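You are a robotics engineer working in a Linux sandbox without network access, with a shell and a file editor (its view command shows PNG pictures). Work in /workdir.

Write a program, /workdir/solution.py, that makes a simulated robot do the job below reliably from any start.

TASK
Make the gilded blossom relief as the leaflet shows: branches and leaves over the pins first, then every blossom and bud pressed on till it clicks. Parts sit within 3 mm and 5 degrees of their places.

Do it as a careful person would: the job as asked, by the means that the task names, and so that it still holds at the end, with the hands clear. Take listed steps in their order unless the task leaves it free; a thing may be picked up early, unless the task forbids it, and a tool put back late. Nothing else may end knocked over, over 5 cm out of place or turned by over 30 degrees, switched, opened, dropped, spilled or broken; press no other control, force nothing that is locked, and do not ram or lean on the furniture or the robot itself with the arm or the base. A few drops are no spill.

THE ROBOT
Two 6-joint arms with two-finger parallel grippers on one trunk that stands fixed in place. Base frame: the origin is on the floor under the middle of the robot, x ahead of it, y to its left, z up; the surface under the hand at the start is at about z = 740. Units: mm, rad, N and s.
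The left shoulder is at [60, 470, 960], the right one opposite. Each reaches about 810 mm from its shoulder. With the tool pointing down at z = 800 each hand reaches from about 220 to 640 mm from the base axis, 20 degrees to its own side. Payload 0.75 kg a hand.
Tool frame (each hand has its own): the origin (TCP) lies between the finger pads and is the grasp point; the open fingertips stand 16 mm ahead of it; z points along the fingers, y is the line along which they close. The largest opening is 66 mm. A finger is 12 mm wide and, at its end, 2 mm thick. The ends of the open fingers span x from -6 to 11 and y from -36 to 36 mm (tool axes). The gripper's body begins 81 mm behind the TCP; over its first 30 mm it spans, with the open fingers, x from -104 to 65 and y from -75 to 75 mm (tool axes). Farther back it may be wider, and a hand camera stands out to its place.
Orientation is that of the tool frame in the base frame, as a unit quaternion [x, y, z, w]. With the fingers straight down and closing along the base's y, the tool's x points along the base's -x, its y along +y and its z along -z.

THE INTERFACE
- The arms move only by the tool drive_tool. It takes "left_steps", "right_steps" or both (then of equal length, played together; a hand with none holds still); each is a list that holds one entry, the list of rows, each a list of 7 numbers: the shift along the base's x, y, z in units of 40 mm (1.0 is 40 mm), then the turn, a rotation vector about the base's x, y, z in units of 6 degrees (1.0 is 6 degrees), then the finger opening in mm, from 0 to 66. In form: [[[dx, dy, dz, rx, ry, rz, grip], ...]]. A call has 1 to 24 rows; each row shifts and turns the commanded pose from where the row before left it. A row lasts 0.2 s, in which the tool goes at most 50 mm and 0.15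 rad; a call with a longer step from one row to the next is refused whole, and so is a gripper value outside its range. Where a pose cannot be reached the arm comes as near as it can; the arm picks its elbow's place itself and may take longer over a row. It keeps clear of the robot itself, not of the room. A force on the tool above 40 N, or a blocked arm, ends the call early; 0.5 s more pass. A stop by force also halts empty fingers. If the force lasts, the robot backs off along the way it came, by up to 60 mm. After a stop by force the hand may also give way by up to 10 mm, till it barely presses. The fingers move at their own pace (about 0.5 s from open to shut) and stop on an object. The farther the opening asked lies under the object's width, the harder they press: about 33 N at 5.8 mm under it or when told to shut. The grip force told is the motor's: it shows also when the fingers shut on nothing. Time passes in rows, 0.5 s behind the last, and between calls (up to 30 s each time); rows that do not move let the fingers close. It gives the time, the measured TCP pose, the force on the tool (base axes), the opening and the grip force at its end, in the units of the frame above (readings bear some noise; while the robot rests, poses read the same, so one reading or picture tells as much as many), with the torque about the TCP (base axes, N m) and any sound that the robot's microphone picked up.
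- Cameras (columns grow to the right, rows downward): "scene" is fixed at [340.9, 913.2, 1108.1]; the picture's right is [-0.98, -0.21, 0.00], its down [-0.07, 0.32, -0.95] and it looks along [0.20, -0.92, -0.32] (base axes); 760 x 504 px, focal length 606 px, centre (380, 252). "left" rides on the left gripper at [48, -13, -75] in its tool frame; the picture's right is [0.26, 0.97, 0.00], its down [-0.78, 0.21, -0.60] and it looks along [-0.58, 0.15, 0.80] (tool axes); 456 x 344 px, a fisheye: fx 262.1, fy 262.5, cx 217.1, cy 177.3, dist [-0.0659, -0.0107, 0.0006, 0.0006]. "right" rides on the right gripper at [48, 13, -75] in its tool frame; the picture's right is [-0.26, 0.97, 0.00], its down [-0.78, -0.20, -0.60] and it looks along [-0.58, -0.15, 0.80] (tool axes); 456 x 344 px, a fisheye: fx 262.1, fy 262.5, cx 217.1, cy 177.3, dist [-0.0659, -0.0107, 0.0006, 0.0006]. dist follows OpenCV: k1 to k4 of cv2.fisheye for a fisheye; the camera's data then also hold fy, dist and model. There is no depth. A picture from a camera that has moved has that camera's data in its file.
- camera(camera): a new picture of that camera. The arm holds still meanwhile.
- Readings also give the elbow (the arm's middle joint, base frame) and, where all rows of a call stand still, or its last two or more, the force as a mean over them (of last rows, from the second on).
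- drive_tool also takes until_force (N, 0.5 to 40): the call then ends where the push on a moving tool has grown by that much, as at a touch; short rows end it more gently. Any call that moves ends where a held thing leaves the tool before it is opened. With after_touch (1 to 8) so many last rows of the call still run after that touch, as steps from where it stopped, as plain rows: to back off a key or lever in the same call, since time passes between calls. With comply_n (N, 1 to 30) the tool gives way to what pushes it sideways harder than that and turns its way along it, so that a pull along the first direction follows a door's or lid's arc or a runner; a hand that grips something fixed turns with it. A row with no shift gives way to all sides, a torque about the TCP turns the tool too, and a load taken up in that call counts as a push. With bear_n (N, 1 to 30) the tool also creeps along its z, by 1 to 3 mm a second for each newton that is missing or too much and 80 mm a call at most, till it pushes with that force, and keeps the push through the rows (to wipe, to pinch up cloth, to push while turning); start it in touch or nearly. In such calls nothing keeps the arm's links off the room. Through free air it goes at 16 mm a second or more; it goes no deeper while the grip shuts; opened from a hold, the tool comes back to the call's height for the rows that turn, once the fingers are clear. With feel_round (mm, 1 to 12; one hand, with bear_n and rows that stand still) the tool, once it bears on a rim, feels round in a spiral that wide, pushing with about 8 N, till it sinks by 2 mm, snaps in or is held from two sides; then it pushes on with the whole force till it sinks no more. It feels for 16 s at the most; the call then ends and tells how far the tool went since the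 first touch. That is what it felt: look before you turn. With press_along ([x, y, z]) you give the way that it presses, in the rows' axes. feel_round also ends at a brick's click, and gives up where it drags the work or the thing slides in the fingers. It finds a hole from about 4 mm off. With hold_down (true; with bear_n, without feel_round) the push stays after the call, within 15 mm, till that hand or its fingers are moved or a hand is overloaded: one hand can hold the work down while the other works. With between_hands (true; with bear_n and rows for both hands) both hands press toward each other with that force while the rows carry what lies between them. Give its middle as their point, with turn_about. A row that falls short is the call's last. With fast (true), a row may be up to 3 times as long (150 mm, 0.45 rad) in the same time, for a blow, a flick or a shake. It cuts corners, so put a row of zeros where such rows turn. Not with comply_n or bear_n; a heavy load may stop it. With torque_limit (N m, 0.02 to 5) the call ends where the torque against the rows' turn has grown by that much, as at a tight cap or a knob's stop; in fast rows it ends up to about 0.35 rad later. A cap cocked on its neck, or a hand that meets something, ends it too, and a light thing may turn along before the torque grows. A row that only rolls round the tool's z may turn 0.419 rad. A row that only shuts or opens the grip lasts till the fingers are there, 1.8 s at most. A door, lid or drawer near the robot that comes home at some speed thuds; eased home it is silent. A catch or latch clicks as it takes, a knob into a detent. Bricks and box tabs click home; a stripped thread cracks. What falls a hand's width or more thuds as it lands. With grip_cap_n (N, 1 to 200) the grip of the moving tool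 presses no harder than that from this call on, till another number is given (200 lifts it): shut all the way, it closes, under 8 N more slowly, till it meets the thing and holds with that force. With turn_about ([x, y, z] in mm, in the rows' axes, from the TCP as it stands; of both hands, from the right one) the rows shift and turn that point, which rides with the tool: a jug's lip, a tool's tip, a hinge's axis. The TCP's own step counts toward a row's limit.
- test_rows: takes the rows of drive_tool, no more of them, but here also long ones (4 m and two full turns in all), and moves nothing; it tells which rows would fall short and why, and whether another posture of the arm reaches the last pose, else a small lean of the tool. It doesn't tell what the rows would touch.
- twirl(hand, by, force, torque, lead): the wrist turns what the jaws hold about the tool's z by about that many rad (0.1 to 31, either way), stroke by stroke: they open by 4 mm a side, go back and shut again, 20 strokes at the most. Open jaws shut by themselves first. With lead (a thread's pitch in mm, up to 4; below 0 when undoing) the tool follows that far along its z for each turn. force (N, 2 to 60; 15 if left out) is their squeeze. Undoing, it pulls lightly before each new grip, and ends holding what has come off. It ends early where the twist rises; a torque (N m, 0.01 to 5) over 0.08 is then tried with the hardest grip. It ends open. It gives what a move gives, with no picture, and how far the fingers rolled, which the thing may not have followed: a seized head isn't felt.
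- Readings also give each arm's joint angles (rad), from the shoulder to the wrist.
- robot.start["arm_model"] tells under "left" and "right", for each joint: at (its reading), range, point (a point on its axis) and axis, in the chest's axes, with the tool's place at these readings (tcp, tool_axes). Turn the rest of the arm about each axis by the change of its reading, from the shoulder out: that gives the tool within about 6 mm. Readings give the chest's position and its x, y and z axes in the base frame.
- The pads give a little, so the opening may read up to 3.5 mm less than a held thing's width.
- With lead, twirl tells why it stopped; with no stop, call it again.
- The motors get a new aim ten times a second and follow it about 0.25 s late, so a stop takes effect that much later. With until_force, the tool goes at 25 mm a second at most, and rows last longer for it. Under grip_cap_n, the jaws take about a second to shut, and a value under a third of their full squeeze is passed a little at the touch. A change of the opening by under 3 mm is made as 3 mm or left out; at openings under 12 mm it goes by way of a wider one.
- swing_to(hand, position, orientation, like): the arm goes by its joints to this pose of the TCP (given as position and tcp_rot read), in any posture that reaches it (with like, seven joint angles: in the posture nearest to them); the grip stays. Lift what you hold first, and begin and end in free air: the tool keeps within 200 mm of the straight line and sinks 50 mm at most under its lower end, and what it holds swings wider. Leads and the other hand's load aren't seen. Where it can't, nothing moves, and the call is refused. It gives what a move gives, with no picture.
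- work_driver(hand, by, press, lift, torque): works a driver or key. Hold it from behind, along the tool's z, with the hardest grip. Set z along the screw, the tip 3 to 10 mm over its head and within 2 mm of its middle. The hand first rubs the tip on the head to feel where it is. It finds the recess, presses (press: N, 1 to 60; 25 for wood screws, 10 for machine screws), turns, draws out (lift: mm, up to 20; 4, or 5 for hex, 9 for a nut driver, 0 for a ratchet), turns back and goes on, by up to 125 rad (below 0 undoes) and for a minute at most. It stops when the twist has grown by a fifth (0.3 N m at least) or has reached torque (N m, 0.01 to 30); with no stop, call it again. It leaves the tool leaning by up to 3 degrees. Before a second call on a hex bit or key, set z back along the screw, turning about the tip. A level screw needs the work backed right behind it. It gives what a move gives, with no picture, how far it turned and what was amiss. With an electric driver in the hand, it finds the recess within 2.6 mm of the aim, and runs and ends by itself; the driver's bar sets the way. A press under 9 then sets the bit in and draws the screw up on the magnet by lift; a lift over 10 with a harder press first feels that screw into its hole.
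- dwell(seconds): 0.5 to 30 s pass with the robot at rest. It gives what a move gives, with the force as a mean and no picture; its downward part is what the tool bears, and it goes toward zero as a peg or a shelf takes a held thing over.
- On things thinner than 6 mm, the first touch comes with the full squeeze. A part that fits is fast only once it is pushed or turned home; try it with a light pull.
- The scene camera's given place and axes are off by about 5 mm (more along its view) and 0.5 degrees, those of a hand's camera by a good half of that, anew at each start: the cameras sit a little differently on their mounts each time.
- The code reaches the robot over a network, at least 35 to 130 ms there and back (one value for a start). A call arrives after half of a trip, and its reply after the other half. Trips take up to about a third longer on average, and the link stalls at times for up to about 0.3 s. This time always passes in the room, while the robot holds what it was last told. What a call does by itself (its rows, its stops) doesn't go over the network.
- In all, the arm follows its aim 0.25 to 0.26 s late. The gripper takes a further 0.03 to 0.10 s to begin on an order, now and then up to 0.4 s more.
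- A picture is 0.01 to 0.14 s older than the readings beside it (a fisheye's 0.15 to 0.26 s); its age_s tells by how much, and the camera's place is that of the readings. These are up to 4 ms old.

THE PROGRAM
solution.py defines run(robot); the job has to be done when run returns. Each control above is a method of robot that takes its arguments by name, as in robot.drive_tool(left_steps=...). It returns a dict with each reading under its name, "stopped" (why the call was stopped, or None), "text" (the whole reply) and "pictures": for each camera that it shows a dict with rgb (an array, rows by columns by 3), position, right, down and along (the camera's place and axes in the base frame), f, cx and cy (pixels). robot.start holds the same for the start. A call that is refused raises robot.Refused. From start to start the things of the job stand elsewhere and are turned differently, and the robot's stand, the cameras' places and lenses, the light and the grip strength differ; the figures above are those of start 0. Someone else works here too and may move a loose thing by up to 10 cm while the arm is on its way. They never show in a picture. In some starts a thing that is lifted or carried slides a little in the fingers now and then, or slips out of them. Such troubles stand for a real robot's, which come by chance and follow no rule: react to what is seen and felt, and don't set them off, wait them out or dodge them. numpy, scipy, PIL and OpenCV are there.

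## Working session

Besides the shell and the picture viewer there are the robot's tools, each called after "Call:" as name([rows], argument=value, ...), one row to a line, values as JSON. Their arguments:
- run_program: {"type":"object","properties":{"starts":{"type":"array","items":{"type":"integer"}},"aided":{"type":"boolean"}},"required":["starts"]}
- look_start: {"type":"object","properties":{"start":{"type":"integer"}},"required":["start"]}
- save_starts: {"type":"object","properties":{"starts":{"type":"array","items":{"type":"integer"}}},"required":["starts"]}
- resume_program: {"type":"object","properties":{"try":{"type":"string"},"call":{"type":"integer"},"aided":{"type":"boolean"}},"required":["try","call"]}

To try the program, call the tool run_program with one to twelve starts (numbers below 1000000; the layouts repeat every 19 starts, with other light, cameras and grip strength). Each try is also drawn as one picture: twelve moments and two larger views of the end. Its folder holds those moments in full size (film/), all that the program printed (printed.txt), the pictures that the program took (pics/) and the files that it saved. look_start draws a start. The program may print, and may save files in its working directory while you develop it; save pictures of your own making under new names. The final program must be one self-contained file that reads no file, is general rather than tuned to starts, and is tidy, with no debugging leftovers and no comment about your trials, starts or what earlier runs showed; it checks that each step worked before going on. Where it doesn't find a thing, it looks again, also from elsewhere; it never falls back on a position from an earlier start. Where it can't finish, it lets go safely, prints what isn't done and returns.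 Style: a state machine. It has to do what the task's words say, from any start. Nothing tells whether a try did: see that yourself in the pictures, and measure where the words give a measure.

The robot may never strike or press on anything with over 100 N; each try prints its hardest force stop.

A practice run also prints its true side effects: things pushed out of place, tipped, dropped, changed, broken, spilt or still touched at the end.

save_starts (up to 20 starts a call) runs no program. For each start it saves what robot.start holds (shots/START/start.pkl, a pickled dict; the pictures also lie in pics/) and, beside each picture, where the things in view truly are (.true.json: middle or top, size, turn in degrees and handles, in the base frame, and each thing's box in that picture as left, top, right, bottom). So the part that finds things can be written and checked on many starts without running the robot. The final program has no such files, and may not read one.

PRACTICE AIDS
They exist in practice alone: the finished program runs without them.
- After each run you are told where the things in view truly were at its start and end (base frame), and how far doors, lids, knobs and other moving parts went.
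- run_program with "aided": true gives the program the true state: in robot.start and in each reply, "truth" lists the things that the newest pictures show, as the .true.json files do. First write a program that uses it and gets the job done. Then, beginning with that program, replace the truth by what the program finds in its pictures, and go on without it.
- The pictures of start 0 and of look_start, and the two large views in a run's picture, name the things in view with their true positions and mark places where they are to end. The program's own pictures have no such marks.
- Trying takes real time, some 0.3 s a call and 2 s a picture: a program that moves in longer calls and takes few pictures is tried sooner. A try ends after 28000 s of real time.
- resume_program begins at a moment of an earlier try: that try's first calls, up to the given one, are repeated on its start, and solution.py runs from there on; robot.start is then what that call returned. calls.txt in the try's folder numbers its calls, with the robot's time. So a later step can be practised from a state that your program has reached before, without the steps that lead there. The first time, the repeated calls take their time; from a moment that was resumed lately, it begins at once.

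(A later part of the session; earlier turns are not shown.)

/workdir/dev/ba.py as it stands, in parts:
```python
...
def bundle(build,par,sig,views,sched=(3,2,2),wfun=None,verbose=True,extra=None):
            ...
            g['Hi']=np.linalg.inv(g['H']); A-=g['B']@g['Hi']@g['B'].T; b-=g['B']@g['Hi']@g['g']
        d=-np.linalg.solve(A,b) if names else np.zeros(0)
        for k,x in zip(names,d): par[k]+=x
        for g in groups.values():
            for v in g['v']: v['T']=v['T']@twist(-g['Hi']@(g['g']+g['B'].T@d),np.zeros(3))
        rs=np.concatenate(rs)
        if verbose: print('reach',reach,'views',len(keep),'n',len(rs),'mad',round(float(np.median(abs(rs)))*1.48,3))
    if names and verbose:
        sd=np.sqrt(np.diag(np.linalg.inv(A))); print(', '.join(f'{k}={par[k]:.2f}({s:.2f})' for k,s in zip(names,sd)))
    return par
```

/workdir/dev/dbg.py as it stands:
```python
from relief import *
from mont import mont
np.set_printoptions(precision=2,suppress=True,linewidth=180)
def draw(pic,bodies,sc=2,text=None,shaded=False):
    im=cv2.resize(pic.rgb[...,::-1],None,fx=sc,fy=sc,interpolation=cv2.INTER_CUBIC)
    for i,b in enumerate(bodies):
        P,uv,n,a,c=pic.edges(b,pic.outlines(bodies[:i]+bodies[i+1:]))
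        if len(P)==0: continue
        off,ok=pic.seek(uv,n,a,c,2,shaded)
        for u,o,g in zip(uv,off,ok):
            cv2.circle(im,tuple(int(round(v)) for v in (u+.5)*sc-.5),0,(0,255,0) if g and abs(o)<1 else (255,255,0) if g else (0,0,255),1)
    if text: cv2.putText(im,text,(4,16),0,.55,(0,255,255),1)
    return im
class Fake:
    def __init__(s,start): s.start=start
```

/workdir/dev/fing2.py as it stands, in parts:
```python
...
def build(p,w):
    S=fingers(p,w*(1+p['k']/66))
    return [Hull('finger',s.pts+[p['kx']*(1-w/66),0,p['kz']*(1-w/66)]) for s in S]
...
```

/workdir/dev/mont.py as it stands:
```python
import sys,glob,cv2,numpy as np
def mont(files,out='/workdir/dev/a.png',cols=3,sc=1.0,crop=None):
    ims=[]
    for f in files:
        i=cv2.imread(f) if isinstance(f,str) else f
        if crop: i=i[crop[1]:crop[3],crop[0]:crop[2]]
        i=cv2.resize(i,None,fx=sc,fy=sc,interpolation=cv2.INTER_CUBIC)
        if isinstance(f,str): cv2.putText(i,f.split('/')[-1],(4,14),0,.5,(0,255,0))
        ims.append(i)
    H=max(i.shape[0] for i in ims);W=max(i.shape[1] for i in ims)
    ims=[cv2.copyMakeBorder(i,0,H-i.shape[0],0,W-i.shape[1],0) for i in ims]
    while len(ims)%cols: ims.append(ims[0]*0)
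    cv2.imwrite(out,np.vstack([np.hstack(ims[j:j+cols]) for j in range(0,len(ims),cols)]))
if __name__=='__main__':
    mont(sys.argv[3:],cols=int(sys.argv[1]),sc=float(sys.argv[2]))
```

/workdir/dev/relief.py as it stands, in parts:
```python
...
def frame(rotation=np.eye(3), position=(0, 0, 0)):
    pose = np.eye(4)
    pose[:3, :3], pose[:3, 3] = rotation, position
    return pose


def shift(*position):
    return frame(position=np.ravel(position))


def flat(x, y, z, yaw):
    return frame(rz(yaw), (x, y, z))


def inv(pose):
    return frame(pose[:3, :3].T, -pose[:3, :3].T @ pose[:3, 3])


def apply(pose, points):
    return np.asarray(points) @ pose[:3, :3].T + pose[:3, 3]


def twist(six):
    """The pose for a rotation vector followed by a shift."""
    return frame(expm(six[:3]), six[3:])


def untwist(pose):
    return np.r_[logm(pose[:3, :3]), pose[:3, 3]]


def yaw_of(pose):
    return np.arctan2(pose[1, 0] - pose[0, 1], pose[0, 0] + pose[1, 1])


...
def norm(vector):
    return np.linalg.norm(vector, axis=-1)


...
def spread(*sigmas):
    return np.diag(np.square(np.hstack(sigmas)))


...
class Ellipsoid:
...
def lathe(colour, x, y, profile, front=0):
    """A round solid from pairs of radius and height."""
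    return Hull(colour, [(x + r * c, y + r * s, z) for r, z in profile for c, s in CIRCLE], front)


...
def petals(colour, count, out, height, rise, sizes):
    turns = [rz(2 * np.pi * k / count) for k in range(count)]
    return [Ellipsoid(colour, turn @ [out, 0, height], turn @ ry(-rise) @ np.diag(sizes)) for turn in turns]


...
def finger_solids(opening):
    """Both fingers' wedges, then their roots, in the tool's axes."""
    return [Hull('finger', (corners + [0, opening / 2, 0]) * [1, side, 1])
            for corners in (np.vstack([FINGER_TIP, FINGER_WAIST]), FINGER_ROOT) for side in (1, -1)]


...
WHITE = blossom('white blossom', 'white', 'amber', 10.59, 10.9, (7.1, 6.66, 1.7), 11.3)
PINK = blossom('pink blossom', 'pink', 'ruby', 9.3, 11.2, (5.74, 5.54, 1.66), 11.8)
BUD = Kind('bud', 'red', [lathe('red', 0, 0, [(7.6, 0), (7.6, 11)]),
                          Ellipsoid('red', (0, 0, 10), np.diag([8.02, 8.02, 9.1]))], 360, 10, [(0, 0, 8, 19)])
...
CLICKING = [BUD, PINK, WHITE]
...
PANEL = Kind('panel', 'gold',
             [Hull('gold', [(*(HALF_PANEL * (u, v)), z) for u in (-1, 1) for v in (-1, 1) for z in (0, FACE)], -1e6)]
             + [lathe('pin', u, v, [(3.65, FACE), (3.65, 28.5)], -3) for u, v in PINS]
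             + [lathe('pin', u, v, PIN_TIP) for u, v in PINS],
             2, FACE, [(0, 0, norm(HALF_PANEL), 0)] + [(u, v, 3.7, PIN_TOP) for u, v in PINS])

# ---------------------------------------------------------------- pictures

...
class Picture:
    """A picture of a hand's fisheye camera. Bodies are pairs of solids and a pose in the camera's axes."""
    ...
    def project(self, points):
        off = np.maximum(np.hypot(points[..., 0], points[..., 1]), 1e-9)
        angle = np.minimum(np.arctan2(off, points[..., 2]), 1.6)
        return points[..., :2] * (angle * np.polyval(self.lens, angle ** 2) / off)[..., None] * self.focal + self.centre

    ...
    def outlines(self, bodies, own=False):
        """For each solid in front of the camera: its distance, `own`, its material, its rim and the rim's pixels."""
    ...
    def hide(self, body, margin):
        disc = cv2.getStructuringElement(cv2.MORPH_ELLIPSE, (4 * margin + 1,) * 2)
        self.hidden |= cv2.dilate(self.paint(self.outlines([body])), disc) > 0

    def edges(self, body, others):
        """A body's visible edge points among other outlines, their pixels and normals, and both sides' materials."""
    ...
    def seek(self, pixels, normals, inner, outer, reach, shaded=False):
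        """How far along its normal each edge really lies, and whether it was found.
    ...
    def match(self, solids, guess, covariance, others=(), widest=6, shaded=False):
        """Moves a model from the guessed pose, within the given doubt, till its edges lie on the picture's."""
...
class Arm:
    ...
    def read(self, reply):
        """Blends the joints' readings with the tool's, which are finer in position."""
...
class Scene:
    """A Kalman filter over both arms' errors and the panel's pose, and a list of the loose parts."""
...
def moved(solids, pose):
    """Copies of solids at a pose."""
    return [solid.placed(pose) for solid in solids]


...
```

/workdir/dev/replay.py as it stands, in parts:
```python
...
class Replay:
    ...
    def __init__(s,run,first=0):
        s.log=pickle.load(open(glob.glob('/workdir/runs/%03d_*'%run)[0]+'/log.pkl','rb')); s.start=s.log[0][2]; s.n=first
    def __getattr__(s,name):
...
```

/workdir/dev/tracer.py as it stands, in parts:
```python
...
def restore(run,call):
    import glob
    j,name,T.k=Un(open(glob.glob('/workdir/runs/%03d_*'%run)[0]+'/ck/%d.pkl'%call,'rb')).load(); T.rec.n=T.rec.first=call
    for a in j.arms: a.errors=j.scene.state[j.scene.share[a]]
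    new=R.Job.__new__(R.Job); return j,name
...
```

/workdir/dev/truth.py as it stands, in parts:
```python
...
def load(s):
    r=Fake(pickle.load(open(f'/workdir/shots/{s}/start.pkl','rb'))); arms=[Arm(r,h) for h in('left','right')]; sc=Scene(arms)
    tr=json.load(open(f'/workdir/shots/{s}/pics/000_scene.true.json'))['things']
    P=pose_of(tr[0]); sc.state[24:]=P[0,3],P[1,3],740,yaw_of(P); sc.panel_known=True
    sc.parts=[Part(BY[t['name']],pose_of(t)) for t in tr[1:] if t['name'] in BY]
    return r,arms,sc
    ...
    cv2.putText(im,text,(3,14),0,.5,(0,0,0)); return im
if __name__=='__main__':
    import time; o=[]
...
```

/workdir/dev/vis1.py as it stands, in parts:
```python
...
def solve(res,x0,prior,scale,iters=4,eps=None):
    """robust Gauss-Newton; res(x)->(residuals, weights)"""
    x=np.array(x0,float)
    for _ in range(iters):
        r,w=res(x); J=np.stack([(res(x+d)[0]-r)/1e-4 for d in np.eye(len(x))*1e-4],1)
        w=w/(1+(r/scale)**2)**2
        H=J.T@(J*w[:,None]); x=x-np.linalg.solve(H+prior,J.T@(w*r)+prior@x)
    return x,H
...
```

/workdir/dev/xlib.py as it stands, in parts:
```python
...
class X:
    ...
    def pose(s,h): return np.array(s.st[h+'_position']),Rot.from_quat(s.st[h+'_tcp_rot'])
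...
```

```bash
cd /workdir/dev; cat > ba2.py <<'E'
"""shape refinement from recorded views"""
import pickle,glob
from dbg import *
import relief as R
def runs(n):
    d=glob.glob('/workdir/runs/%03d_*'%n)[0]; return d,pickle.load(open(d+'/log.pkl','rb')),pickle.load(open(d+'/fits.pkl','rb'))[0]
def picture(log,f):
    for c in (f['call']-1,f['call']-2,f['call']):
        if log[c][0]=='camera':
            p=Picture(list(log[c][2]['pictures'].values())[0]); p.side=log[c][1]['camera']; p.hide((finger_solids(f['opening']),f['fingers']),3); return p
def dense(pic,s,T):
    rim=s.rim(inv(T)[:3,3]); rim=np.vstack([rim,rim[:1]]); L=np.r_[0,np.cumsum(norm(np.diff(rim,axis=0))+1e-9)]; t=np.linspace(0,L[-1],400,False)
    uv=pic.project(apply(T,np.stack([np.interp(t,L,c) for c in rim.T],1))); n=(np.roll(uv,-1,0)-np.roll(uv,1,0))[:,::-1]*(1,-1); n/=norm(n)[:,None]
    return uv,n*np.sign((n*(uv-uv.mean(0))).sum())
def dist(pic,s,T,pts):
    uv,n=dense(pic,s,T); d=((pts[:,None]-uv[None])**2).sum(2); j=d.argmin(1); return ((uv[j]-pts)*n[j]).sum(1),d.min(1)
def bundle(build,par,sig,views,sched=(3,2,2,2)):
    names=list(sig); p0=dict(par); par=dict(par); h=.05
    for reach in sched:
        S=build(par); Sd=[[build({**par,k:par[k]+d}) for d in(h,-h)] for k in names]
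        A=np.diag([1/sig[k]**2 for k in names]); b=A@np.array([par[k]-p0[k] for k in names]); rs=[]
        for v in views:
            pic,T=v['pic'],v['T']; P,uv,n,i,o=pic.edges((S,T),v['others']); off,ok=pic.seek(uv,n,i,o,reach,v['shaded'])
            own=np.argmin([dist(pic,s,T,uv)[1] for s in S],0); pts=uv+off[:,None]*n; bias=par.get('bias'+v['cam'],0); r=bias-off
            w=ok/(1+(r/(.4*reach))**2)**2/.6**2; rs.append(r[ok]); Js=np.zeros((len(r),len(names))); v['e']=(P,uv,n,i,o,off,ok,own)
            for j,k in enumerate(names):
                if k.startswith('bias'): Js[:,j]=k=='bias'+v['cam']; continue
                for q in set(own):
                    m=own==q; Js[m,j]=(dist(pic,Sd[j][0][q],T,pts[m])[0]-dist(pic,Sd[j][1][q],T,pts[m])[0])/(2*h)
            f=lambda x:(pic.project(apply(T@twist(x),P))*n).sum(1); Jp=np.stack([(f(d)-f(-d))/2e-4 for d in np.eye(6)*1e-4],1)
            x=untwist(inv(v['T0'])@T); H=v['prior']+Jp.T@(Jp*w[:,None]); v['g']=v['prior']@x+Jp.T@(w*r); v['B']=Js.T@(Jp*w[:,None]); v['Hi']=np.linalg.inv(H)
            A+=Js.T@(Js*w[:,None])-v['B']@v['Hi']@v['B'].T; b+=Js.T@(w*r)-v['B']@v['Hi']@v['g']
        d=-np.linalg.solve(A,b)
        for k,x in zip(names,d): par[k]+=x
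        for v in views: v['T']=v['T']@twist(-v['Hi']@(v['g']+v['B'].T@d))
    rs=np.concatenate(rs); sd=np.sqrt(np.diag(np.linalg.inv(A)))
    print('n',len(rs),'mad %.3f'%(np.median(abs(rs))*1.48),', '.join(f'{k}={par[k]:.2f}({s:.2f})' for k,s in zip(names,sd))); return par
def engaged(n,kind):
    d,log,fits=runs(n); out=[]
    for r in pickle.load(open(d+'/res.pkl','rb')):
        if r['kind']!=kind.name or not r['ok']: continue
        f=[f for f in fits if f['call']==r['call'] and f['what']=='held'][0]; pic=picture(log,f)
        m=pic.match(PANEL.solids,f['panel'],spread([.003]*3,[1.5]*3),[(kind.solids,f['pose'])]); e=inv(m.pose)@f['pose']
        if e[2,3]>32.5 and kind in CLICKING: continue
        T0=m.pose@frame(e[:3,:3],(*r['pin'],e[2,3])); out.append(dict(pic=pic,T0=T0,T=f['pose'],prior=np.linalg.inv(spread(.03,.03,.001 if kind is BUD else .1,.15,.15,3)),shaded=True,others=pic.outlines([(PANEL.solids,m.pose)]),cam='%d%s'%(n,pic.side[0]),panel=m.pose))
    return out
def bl(colour,heart): return lambda p:petals(colour,5,p['out'],p['h'],p['rise']/10,(p['a'],p['b'],p['c']))+[Ellipsoid(heart,(0,0,p['dome']),np.diag([p['dr'],p['dr'],p['dc']]),10),lathe('pin',0,0,[(p['br'],0),(p['br'],8)],-10)]
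PAR={WHITE:(bl('white','amber'),dict(out=10.59,h=10.9,rise=2,a=7.1,b=6.66,c=1.7,dome=11.3,dr=4.6,dc=3.2,br=7.5)),
     PINK:(bl('pink','ruby'),dict(out=9.3,h=11.2,rise=2,a=5.74,b=5.54,c=1.66,dome=11.8,dr=4.6,dc=3.2,br=7.5)),
     BUD:(lambda p:[lathe('red',0,0,[(p['br'],0),(p['br'],p['bh'])]),Ellipsoid('red',(0,0,p['h']),np.diag([p['r'],p['r'],p['c']]))],dict(br=7.6,bh=11,h=10,r=8.02,c=9.1))}
def show(views,S,sc=5):
    ims=[]
    for v in views:
        P,uv,n,i,o,off,ok,own=v['e']; c=uv.mean(0).astype(int); x0,y0=np.maximum(c-55,0); im=cv2.resize(v['pic'].rgb[y0:y0+110,x0:x0+110,::-1],None,fx=sc,fy=sc,interpolation=cv2.INTER_CUBIC)
        im=(255*(im/255.)**.7).astype('u1'); f=lambda p:tuple(int(round(x)) for x in (p-(x0,y0)+.5)*sc-.5)
        for u,nn,q,g in zip(uv,n,off,ok): cv2.line(im,f(u),f(u+nn*q*3*g),(0,255,0) if g else (0,0,255)); cv2.circle(im,f(u),1,(255,255,255) if g else (0,0,255))
        ims.append(im)
    return ims
if __name__=='__main__':
    ims=[]
    for kind in (WHITE,PINK,BUD):
        b,p=PAR[kind]; V=engaged(21,kind); bundle(b,{**p,'bias21r':0},{'bias21r':1e-3},V); ims+=show(V[:3],b(p),4)
        bundle(b,{**p,'bias21r':0},{'bias21r':1},V); bundle(b,p,{k:.1 if k in('h','bh') else .7 for k in p},V)
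    mont(ims)
E
python3 ba2.py
```

```text
n 1268 mad 0.449 bias21r=0.00(0.00)
n 1278 mad 0.455 bias21r=0.10(0.04)
n 1270 mad 0.331 out=10.31(0.12), h=10.89(0.10), rise=2.26(0.10), a=7.79(0.13), b=6.94(0.03), c=1.59(0.44), dome=11.68(0.12), dr=4.48(0.03), dc=3.94(0.17), br=7.50(0.70)
n 952 mad 0.469 bias21r=0.00(0.00)
n 953 mad 0.468 bias21r=0.03(0.05)
n 930 mad 0.327 out=9.50(0.05), h=11.20(0.08), rise=1.67(0.13), a=6.09(0.06), b=5.83(0.03), c=1.26(0.50), dome=12.19(0.10), dr=4.57(0.03), dc=2.78(0.24), br=6.85(0.12)
n 208 mad 0.258 bias21r=-0.00(0.00)
n 216 mad 0.277 bias21r=-0.36(0.09)
n 209 mad 0.257 br=7.51(0.10), bh=11.00(0.10), h=9.97(0.10), r=7.96(0.14), c=8.31(0.49)
```

View /workdir/dev/a.png

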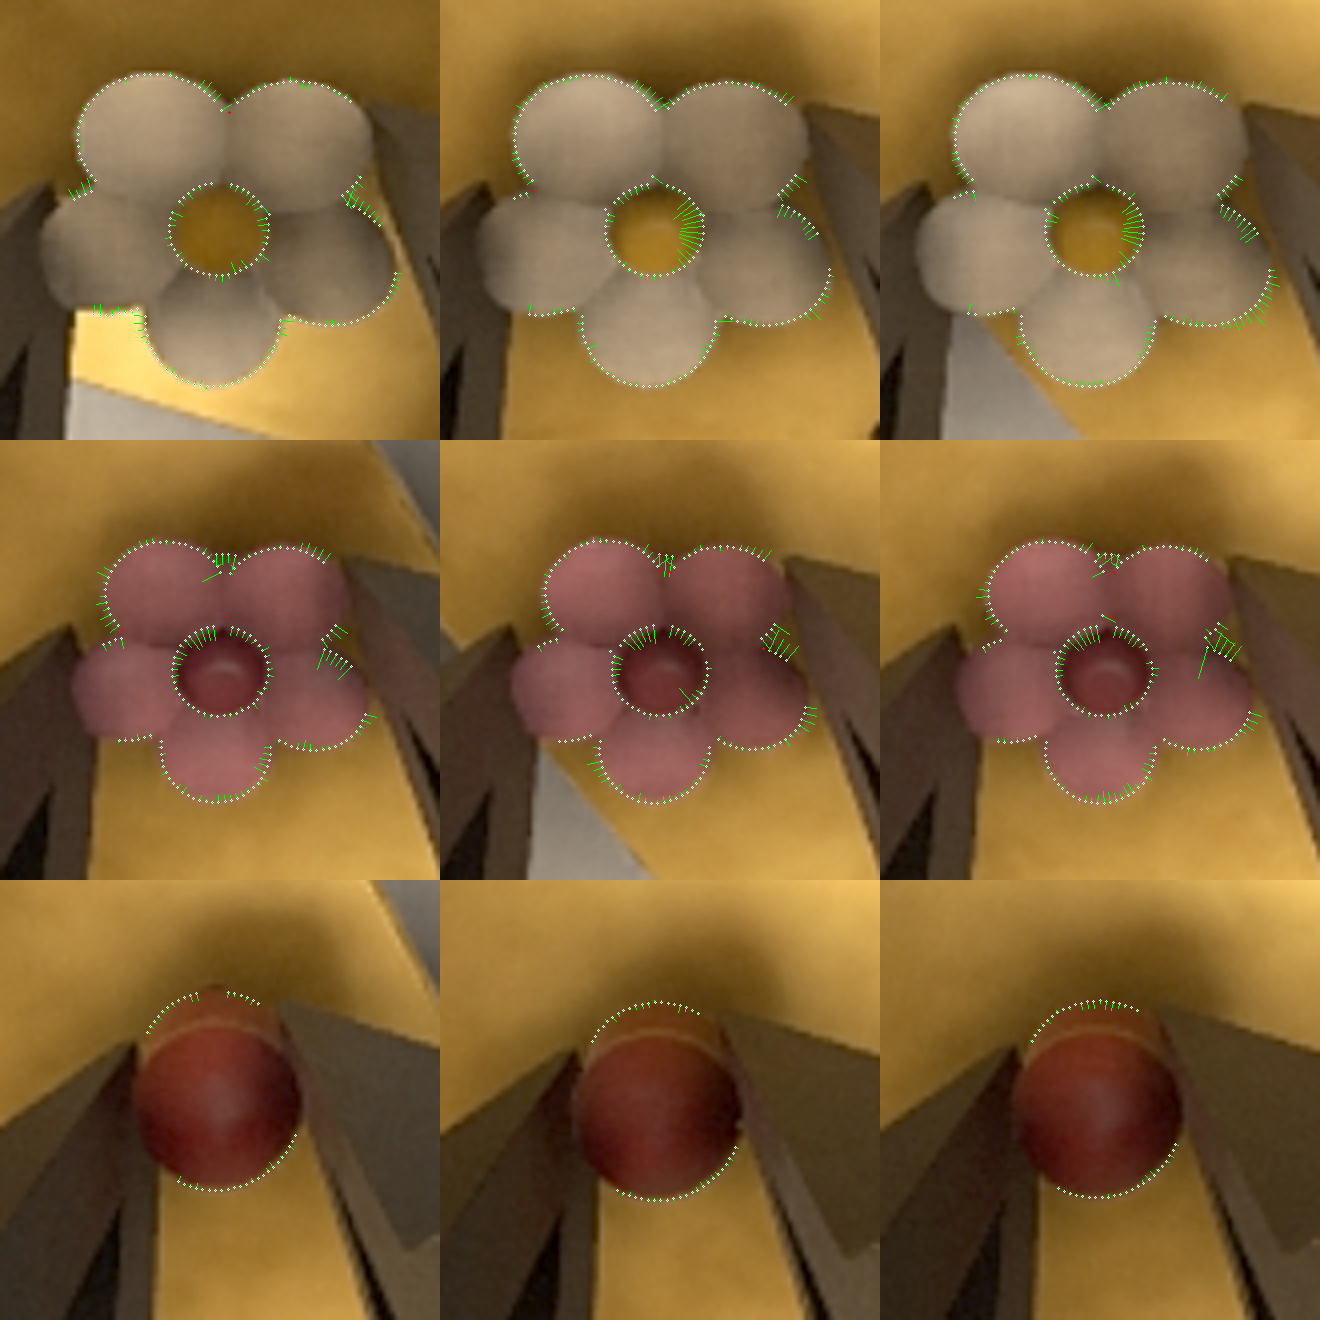

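```bash
cd /workdir/dev; cat >> ba2.py <<'E'
import re
def relief_of(f,skip=None):
    pl=Scene([]).places
    return PANEL.solids+[s for i,(p,q) in enumerate(zip(pl,f['filled'])) if q is not None and i!=skip for s in moved(p.kind.solids,q)]
def picked(n,kind,sd=.6):
    d,log,fits=runs(n); out=[]; fresh=False
    for l in open(d+'/trace.txt'):
        if 'shut' in l: fresh=True
        m=re.match(r'  v(\d+) held (\S+) .*?\[(.*?)\]',l)
        if m and fresh:
            fresh=False; f=[f for f in fits if f['k']==int(m[1]) and f['what']=='held'][0]
            if f['kind']!=kind.name or float(m[2])<.65: continue
            pic=picture(log,f); z=float(m[3].split()[5])
            out.append(dict(pic=pic,T0=f['pose']@shift(0,0,-z),T=f['pose'],prior=np.linalg.inv(spread(.02,.02,.001 if kind is BUD else .1,5,5,sd)),shaded=True,others=pic.outlines([(relief_of(f),f['panel'])]),cam='%d%s'%(n,pic.side[0])))
    return out
def checked(n,kind,z):
    d,log,fits=runs(n); out=[]; pl=Scene([]).places
    for f in fits:
        if f['what']=='check' and f['kind']==kind.name and f['good']:
            pic=picture(log,f); e=inv(f['panel'])@f['pose']; s=.15 if kind in CLICKING else .35
            out.append(dict(pic=pic,T0=f['panel']@flat(*pl[f['place']].pose[:2,3],z,yaw_of(e)),T=f['pose'],prior=np.linalg.inv(spread(.01,.01,.001 if kind is BUD else .1,s,s,.4)),shaded=False,others=pic.outlines([(relief_of(f,f['place']),f['panel'])]),cam='%d%s'%(n,pic.side[0])))
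    return out
PAR[LEAF]=(lambda p:petals('green',6,p['out'],p['h'],p['rise']/10,(p['a'],p['b'],p['c']))+[lathe('green',0,0,[(p['r'],0),(p['r'],p['top'])]),lathe('pin',0,0,[(p['hole'],p['top']),(p['hole'],p['top']+.02)],12)],dict(out=12.87,h=5.3,rise=.8,a=6.43,b=4.47,c=2.3,r=8.38,top=8.7,hole=4.2))
E
python3 - <<'E'
s=open('/workdir/dev/ba2.py').read(); i=s.index("if __name__"); j=s.index("import re\n"); open('/workdir/dev/ba2.py','w').write(s[:i]+s[j:])
E
cat > t9.py <<'E'
from ba2 import *
b,p=PAR[LEAF]; sg={k:.15 if k=='h' else .7 for k in p}
V=picked(17,LEAF)+picked(20,LEAF)+picked(19,LEAF) if 0 else picked(17,LEAF)+picked(20,LEAF); print(len(V)); q=bundle(b,p,sg,V); ims=show(V[1::2][:6],b(q),4)
W=checked(17,LEAF,20)+checked(20,LEAF,20); print(len(W)); bundle(b,p,sg,W); bundle(b,p,sg,V+W)
for kind in (WHITE,PINK,BUD):
    b,p=PAR[kind]; sg={k:.15 if k in('h','bh') else .7 for k in p}; print(kind.name)
    V=picked(17,kind)+picked(20,kind)+picked(21,kind); print(len(V)); bundle(b,p,sg,V); bundle(b,p,sg,V+engaged(21,kind))
mont(ims)
E
python3 t9.py; grep -A4 shut ../runs/021_start3/trace.txt | grep held
```

```text
10
n 1904 mad 0.188 out=12.42(0.06), h=4.93(0.06), rise=1.39(0.05), a=7.01(0.07), b=4.76(0.02), c=2.96(0.04), r=8.05(0.05), top=8.95(0.06), hole=4.21(0.02)
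8
n 1274 mad 0.249 out=12.75(0.07), h=5.47(0.11), rise=0.97(0.11), a=6.44(0.08), b=4.63(0.02), c=2.05(0.20), r=8.22(0.07), top=9.02(0.13), hole=4.23(0.03)
n 3166 mad 0.209 out=12.41(0.04), h=5.05(0.05), rise=1.38(0.05), a=6.85(0.05), b=4.70(0.01), c=2.92(0.04), r=8.01(0.04), top=9.01(0.06), hole=4.20(0.02)
white blossom
8
n 1347 mad 0.321 out=10.47(0.06), h=10.83(0.09), rise=2.25(0.08), a=7.44(0.07), b=6.84(0.03), c=1.50(0.25), dome=11.63(0.10), dr=4.56(0.03), dc=3.34(0.09), br=7.55(0.12)
n 2622 mad 0.333 out=10.31(0.08), h=10.71(0.10), rise=2.23(0.06), a=7.74(0.08), b=6.93(0.02), c=1.43(0.25), dome=11.53(0.11), dr=4.55(0.02), dc=3.48(0.08), br=7.62(0.12)
pink blossom
4
n 607 mad 0.372 out=8.99(0.10), h=11.17(0.13), rise=2.43(0.16), a=6.03(0.10), b=5.73(0.04), c=2.01(0.31), dome=12.24(0.15), dr=4.41(0.04), dc=2.93(0.20), br=6.84(0.14)
n 1537 mad 0.354 out=9.33(0.04), h=10.95(0.12), rise=1.86(0.10), a=6.06(0.05), b=5.81(0.02), c=1.29(0.37), dome=11.95(0.13), dr=4.53(0.02), dc=2.70(0.16), br=7.04(0.11)
bud
1
n 44 mad 0.140 br=7.58(0.29), bh=11.00(0.15), h=10.00(0.15), r=8.03(0.25), c=9.20(0.56)
n 249 mad 0.231 br=7.45(0.10), bh=11.00(0.15), h=9.96(0.15), r=8.02(0.13), c=8.82(0.43)
  v34 held 0.87 158 w32.2 [0.5 -0.1 -0.0 0.8 0.8 1.5] sd [0.41 0.54 0.24 0.14 0.21 0.28]
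  v59 held 0.92 44 w14.3 [0.2 0.1 0.0 0.3 0.5 0.1] sd [0.98 1.35 0.06 0.29 0.13 0.79]
  v60 held 0.91 43 w14.3 [0.4 -0.3 -0.0 0.2 0.1 -0.3] sd [0.97 1.35 0.06 0.30 0.14 0.80]
  v81 held 0.83 138 w27.4 [-0.6 0.7 0.4 1.1 1.4 0.3] sd [0.59 0.56 0.27 0.31 0.12 0.38]
  v82 held 0.86 136 w27.4 [0.5 -0.1 0.2 0.0 0.0 -0.1] sd [0.59 0.58 0.28 0.33 0.12 0.38]
```

View /workdir/dev/a.png

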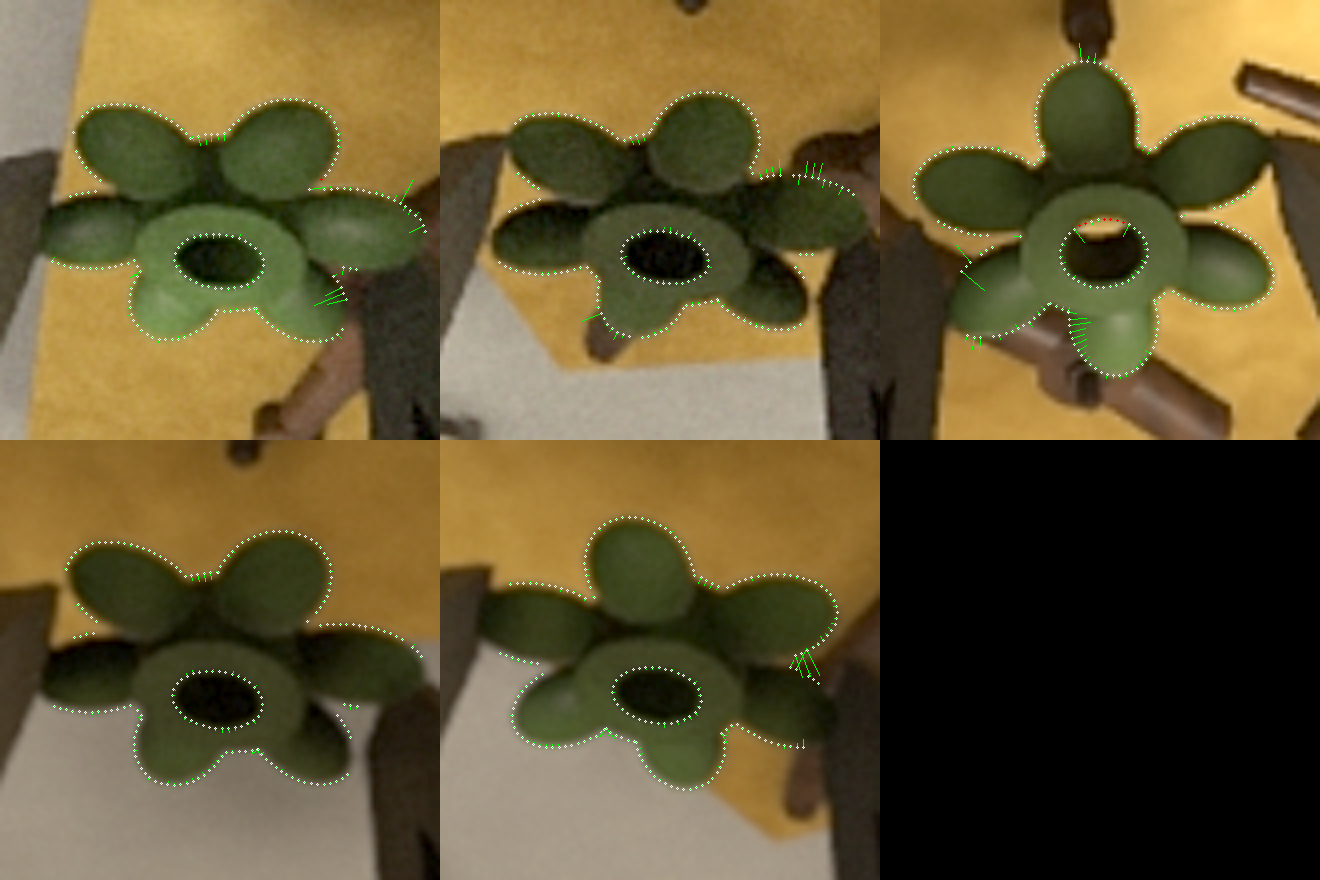

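```bash
cd /workdir/dev; cat > t9.py <<'E'
from ba2 import *
for kind in (WHITE,PINK):
    b,p=PAR[kind]; p.update(h=10.9,rise=2.2,c=1.5,dr=4.53,dome=11.7,dc=3.2,br=7.3)
    V=picked(17,kind,1)+picked(20,kind,1)+picked(21,kind,1)+engaged(21,kind); bundle(b,p,dict(out=1,a=1,b=1),V)
    print([round((inv(v['panel'])@v['T'])[2,3],1) for v in V if 'panel' in v])
b,p=PAR[BUD]; V=engaged(21,BUD); bundle(b,p,dict(br=.2,r=.2,c=.5),V); print([round((inv(v['panel'])@v['T'])[2,3],1) for v in V if 'panel' in v])
E
python3 t9.py
```

```text
n 2600 mad 0.334 out=10.38(0.06), a=7.61(0.06), b=6.89(0.02)
[np.float64(30.4), np.float64(28.6), np.float64(28.2), np.float64(29.7), np.float64(30.1), np.float64(30.3), np.float64(29.6)]
n 1538 mad 0.389 out=9.56(0.05), a=5.94(0.05), b=5.82(0.02)
[np.float64(28.3), np.float64(28.7), np.float64(29.2), np.float64(29.4), np.float64(27.5), np.float64(29.3)]
n 205 mad 0.248 br=7.48(0.08), r=7.97(0.12), c=8.55(0.39)
[np.float64(31.1), np.float64(29.3), np.float64(28.6), np.float64(33.4), np.float64(32.4)]
```

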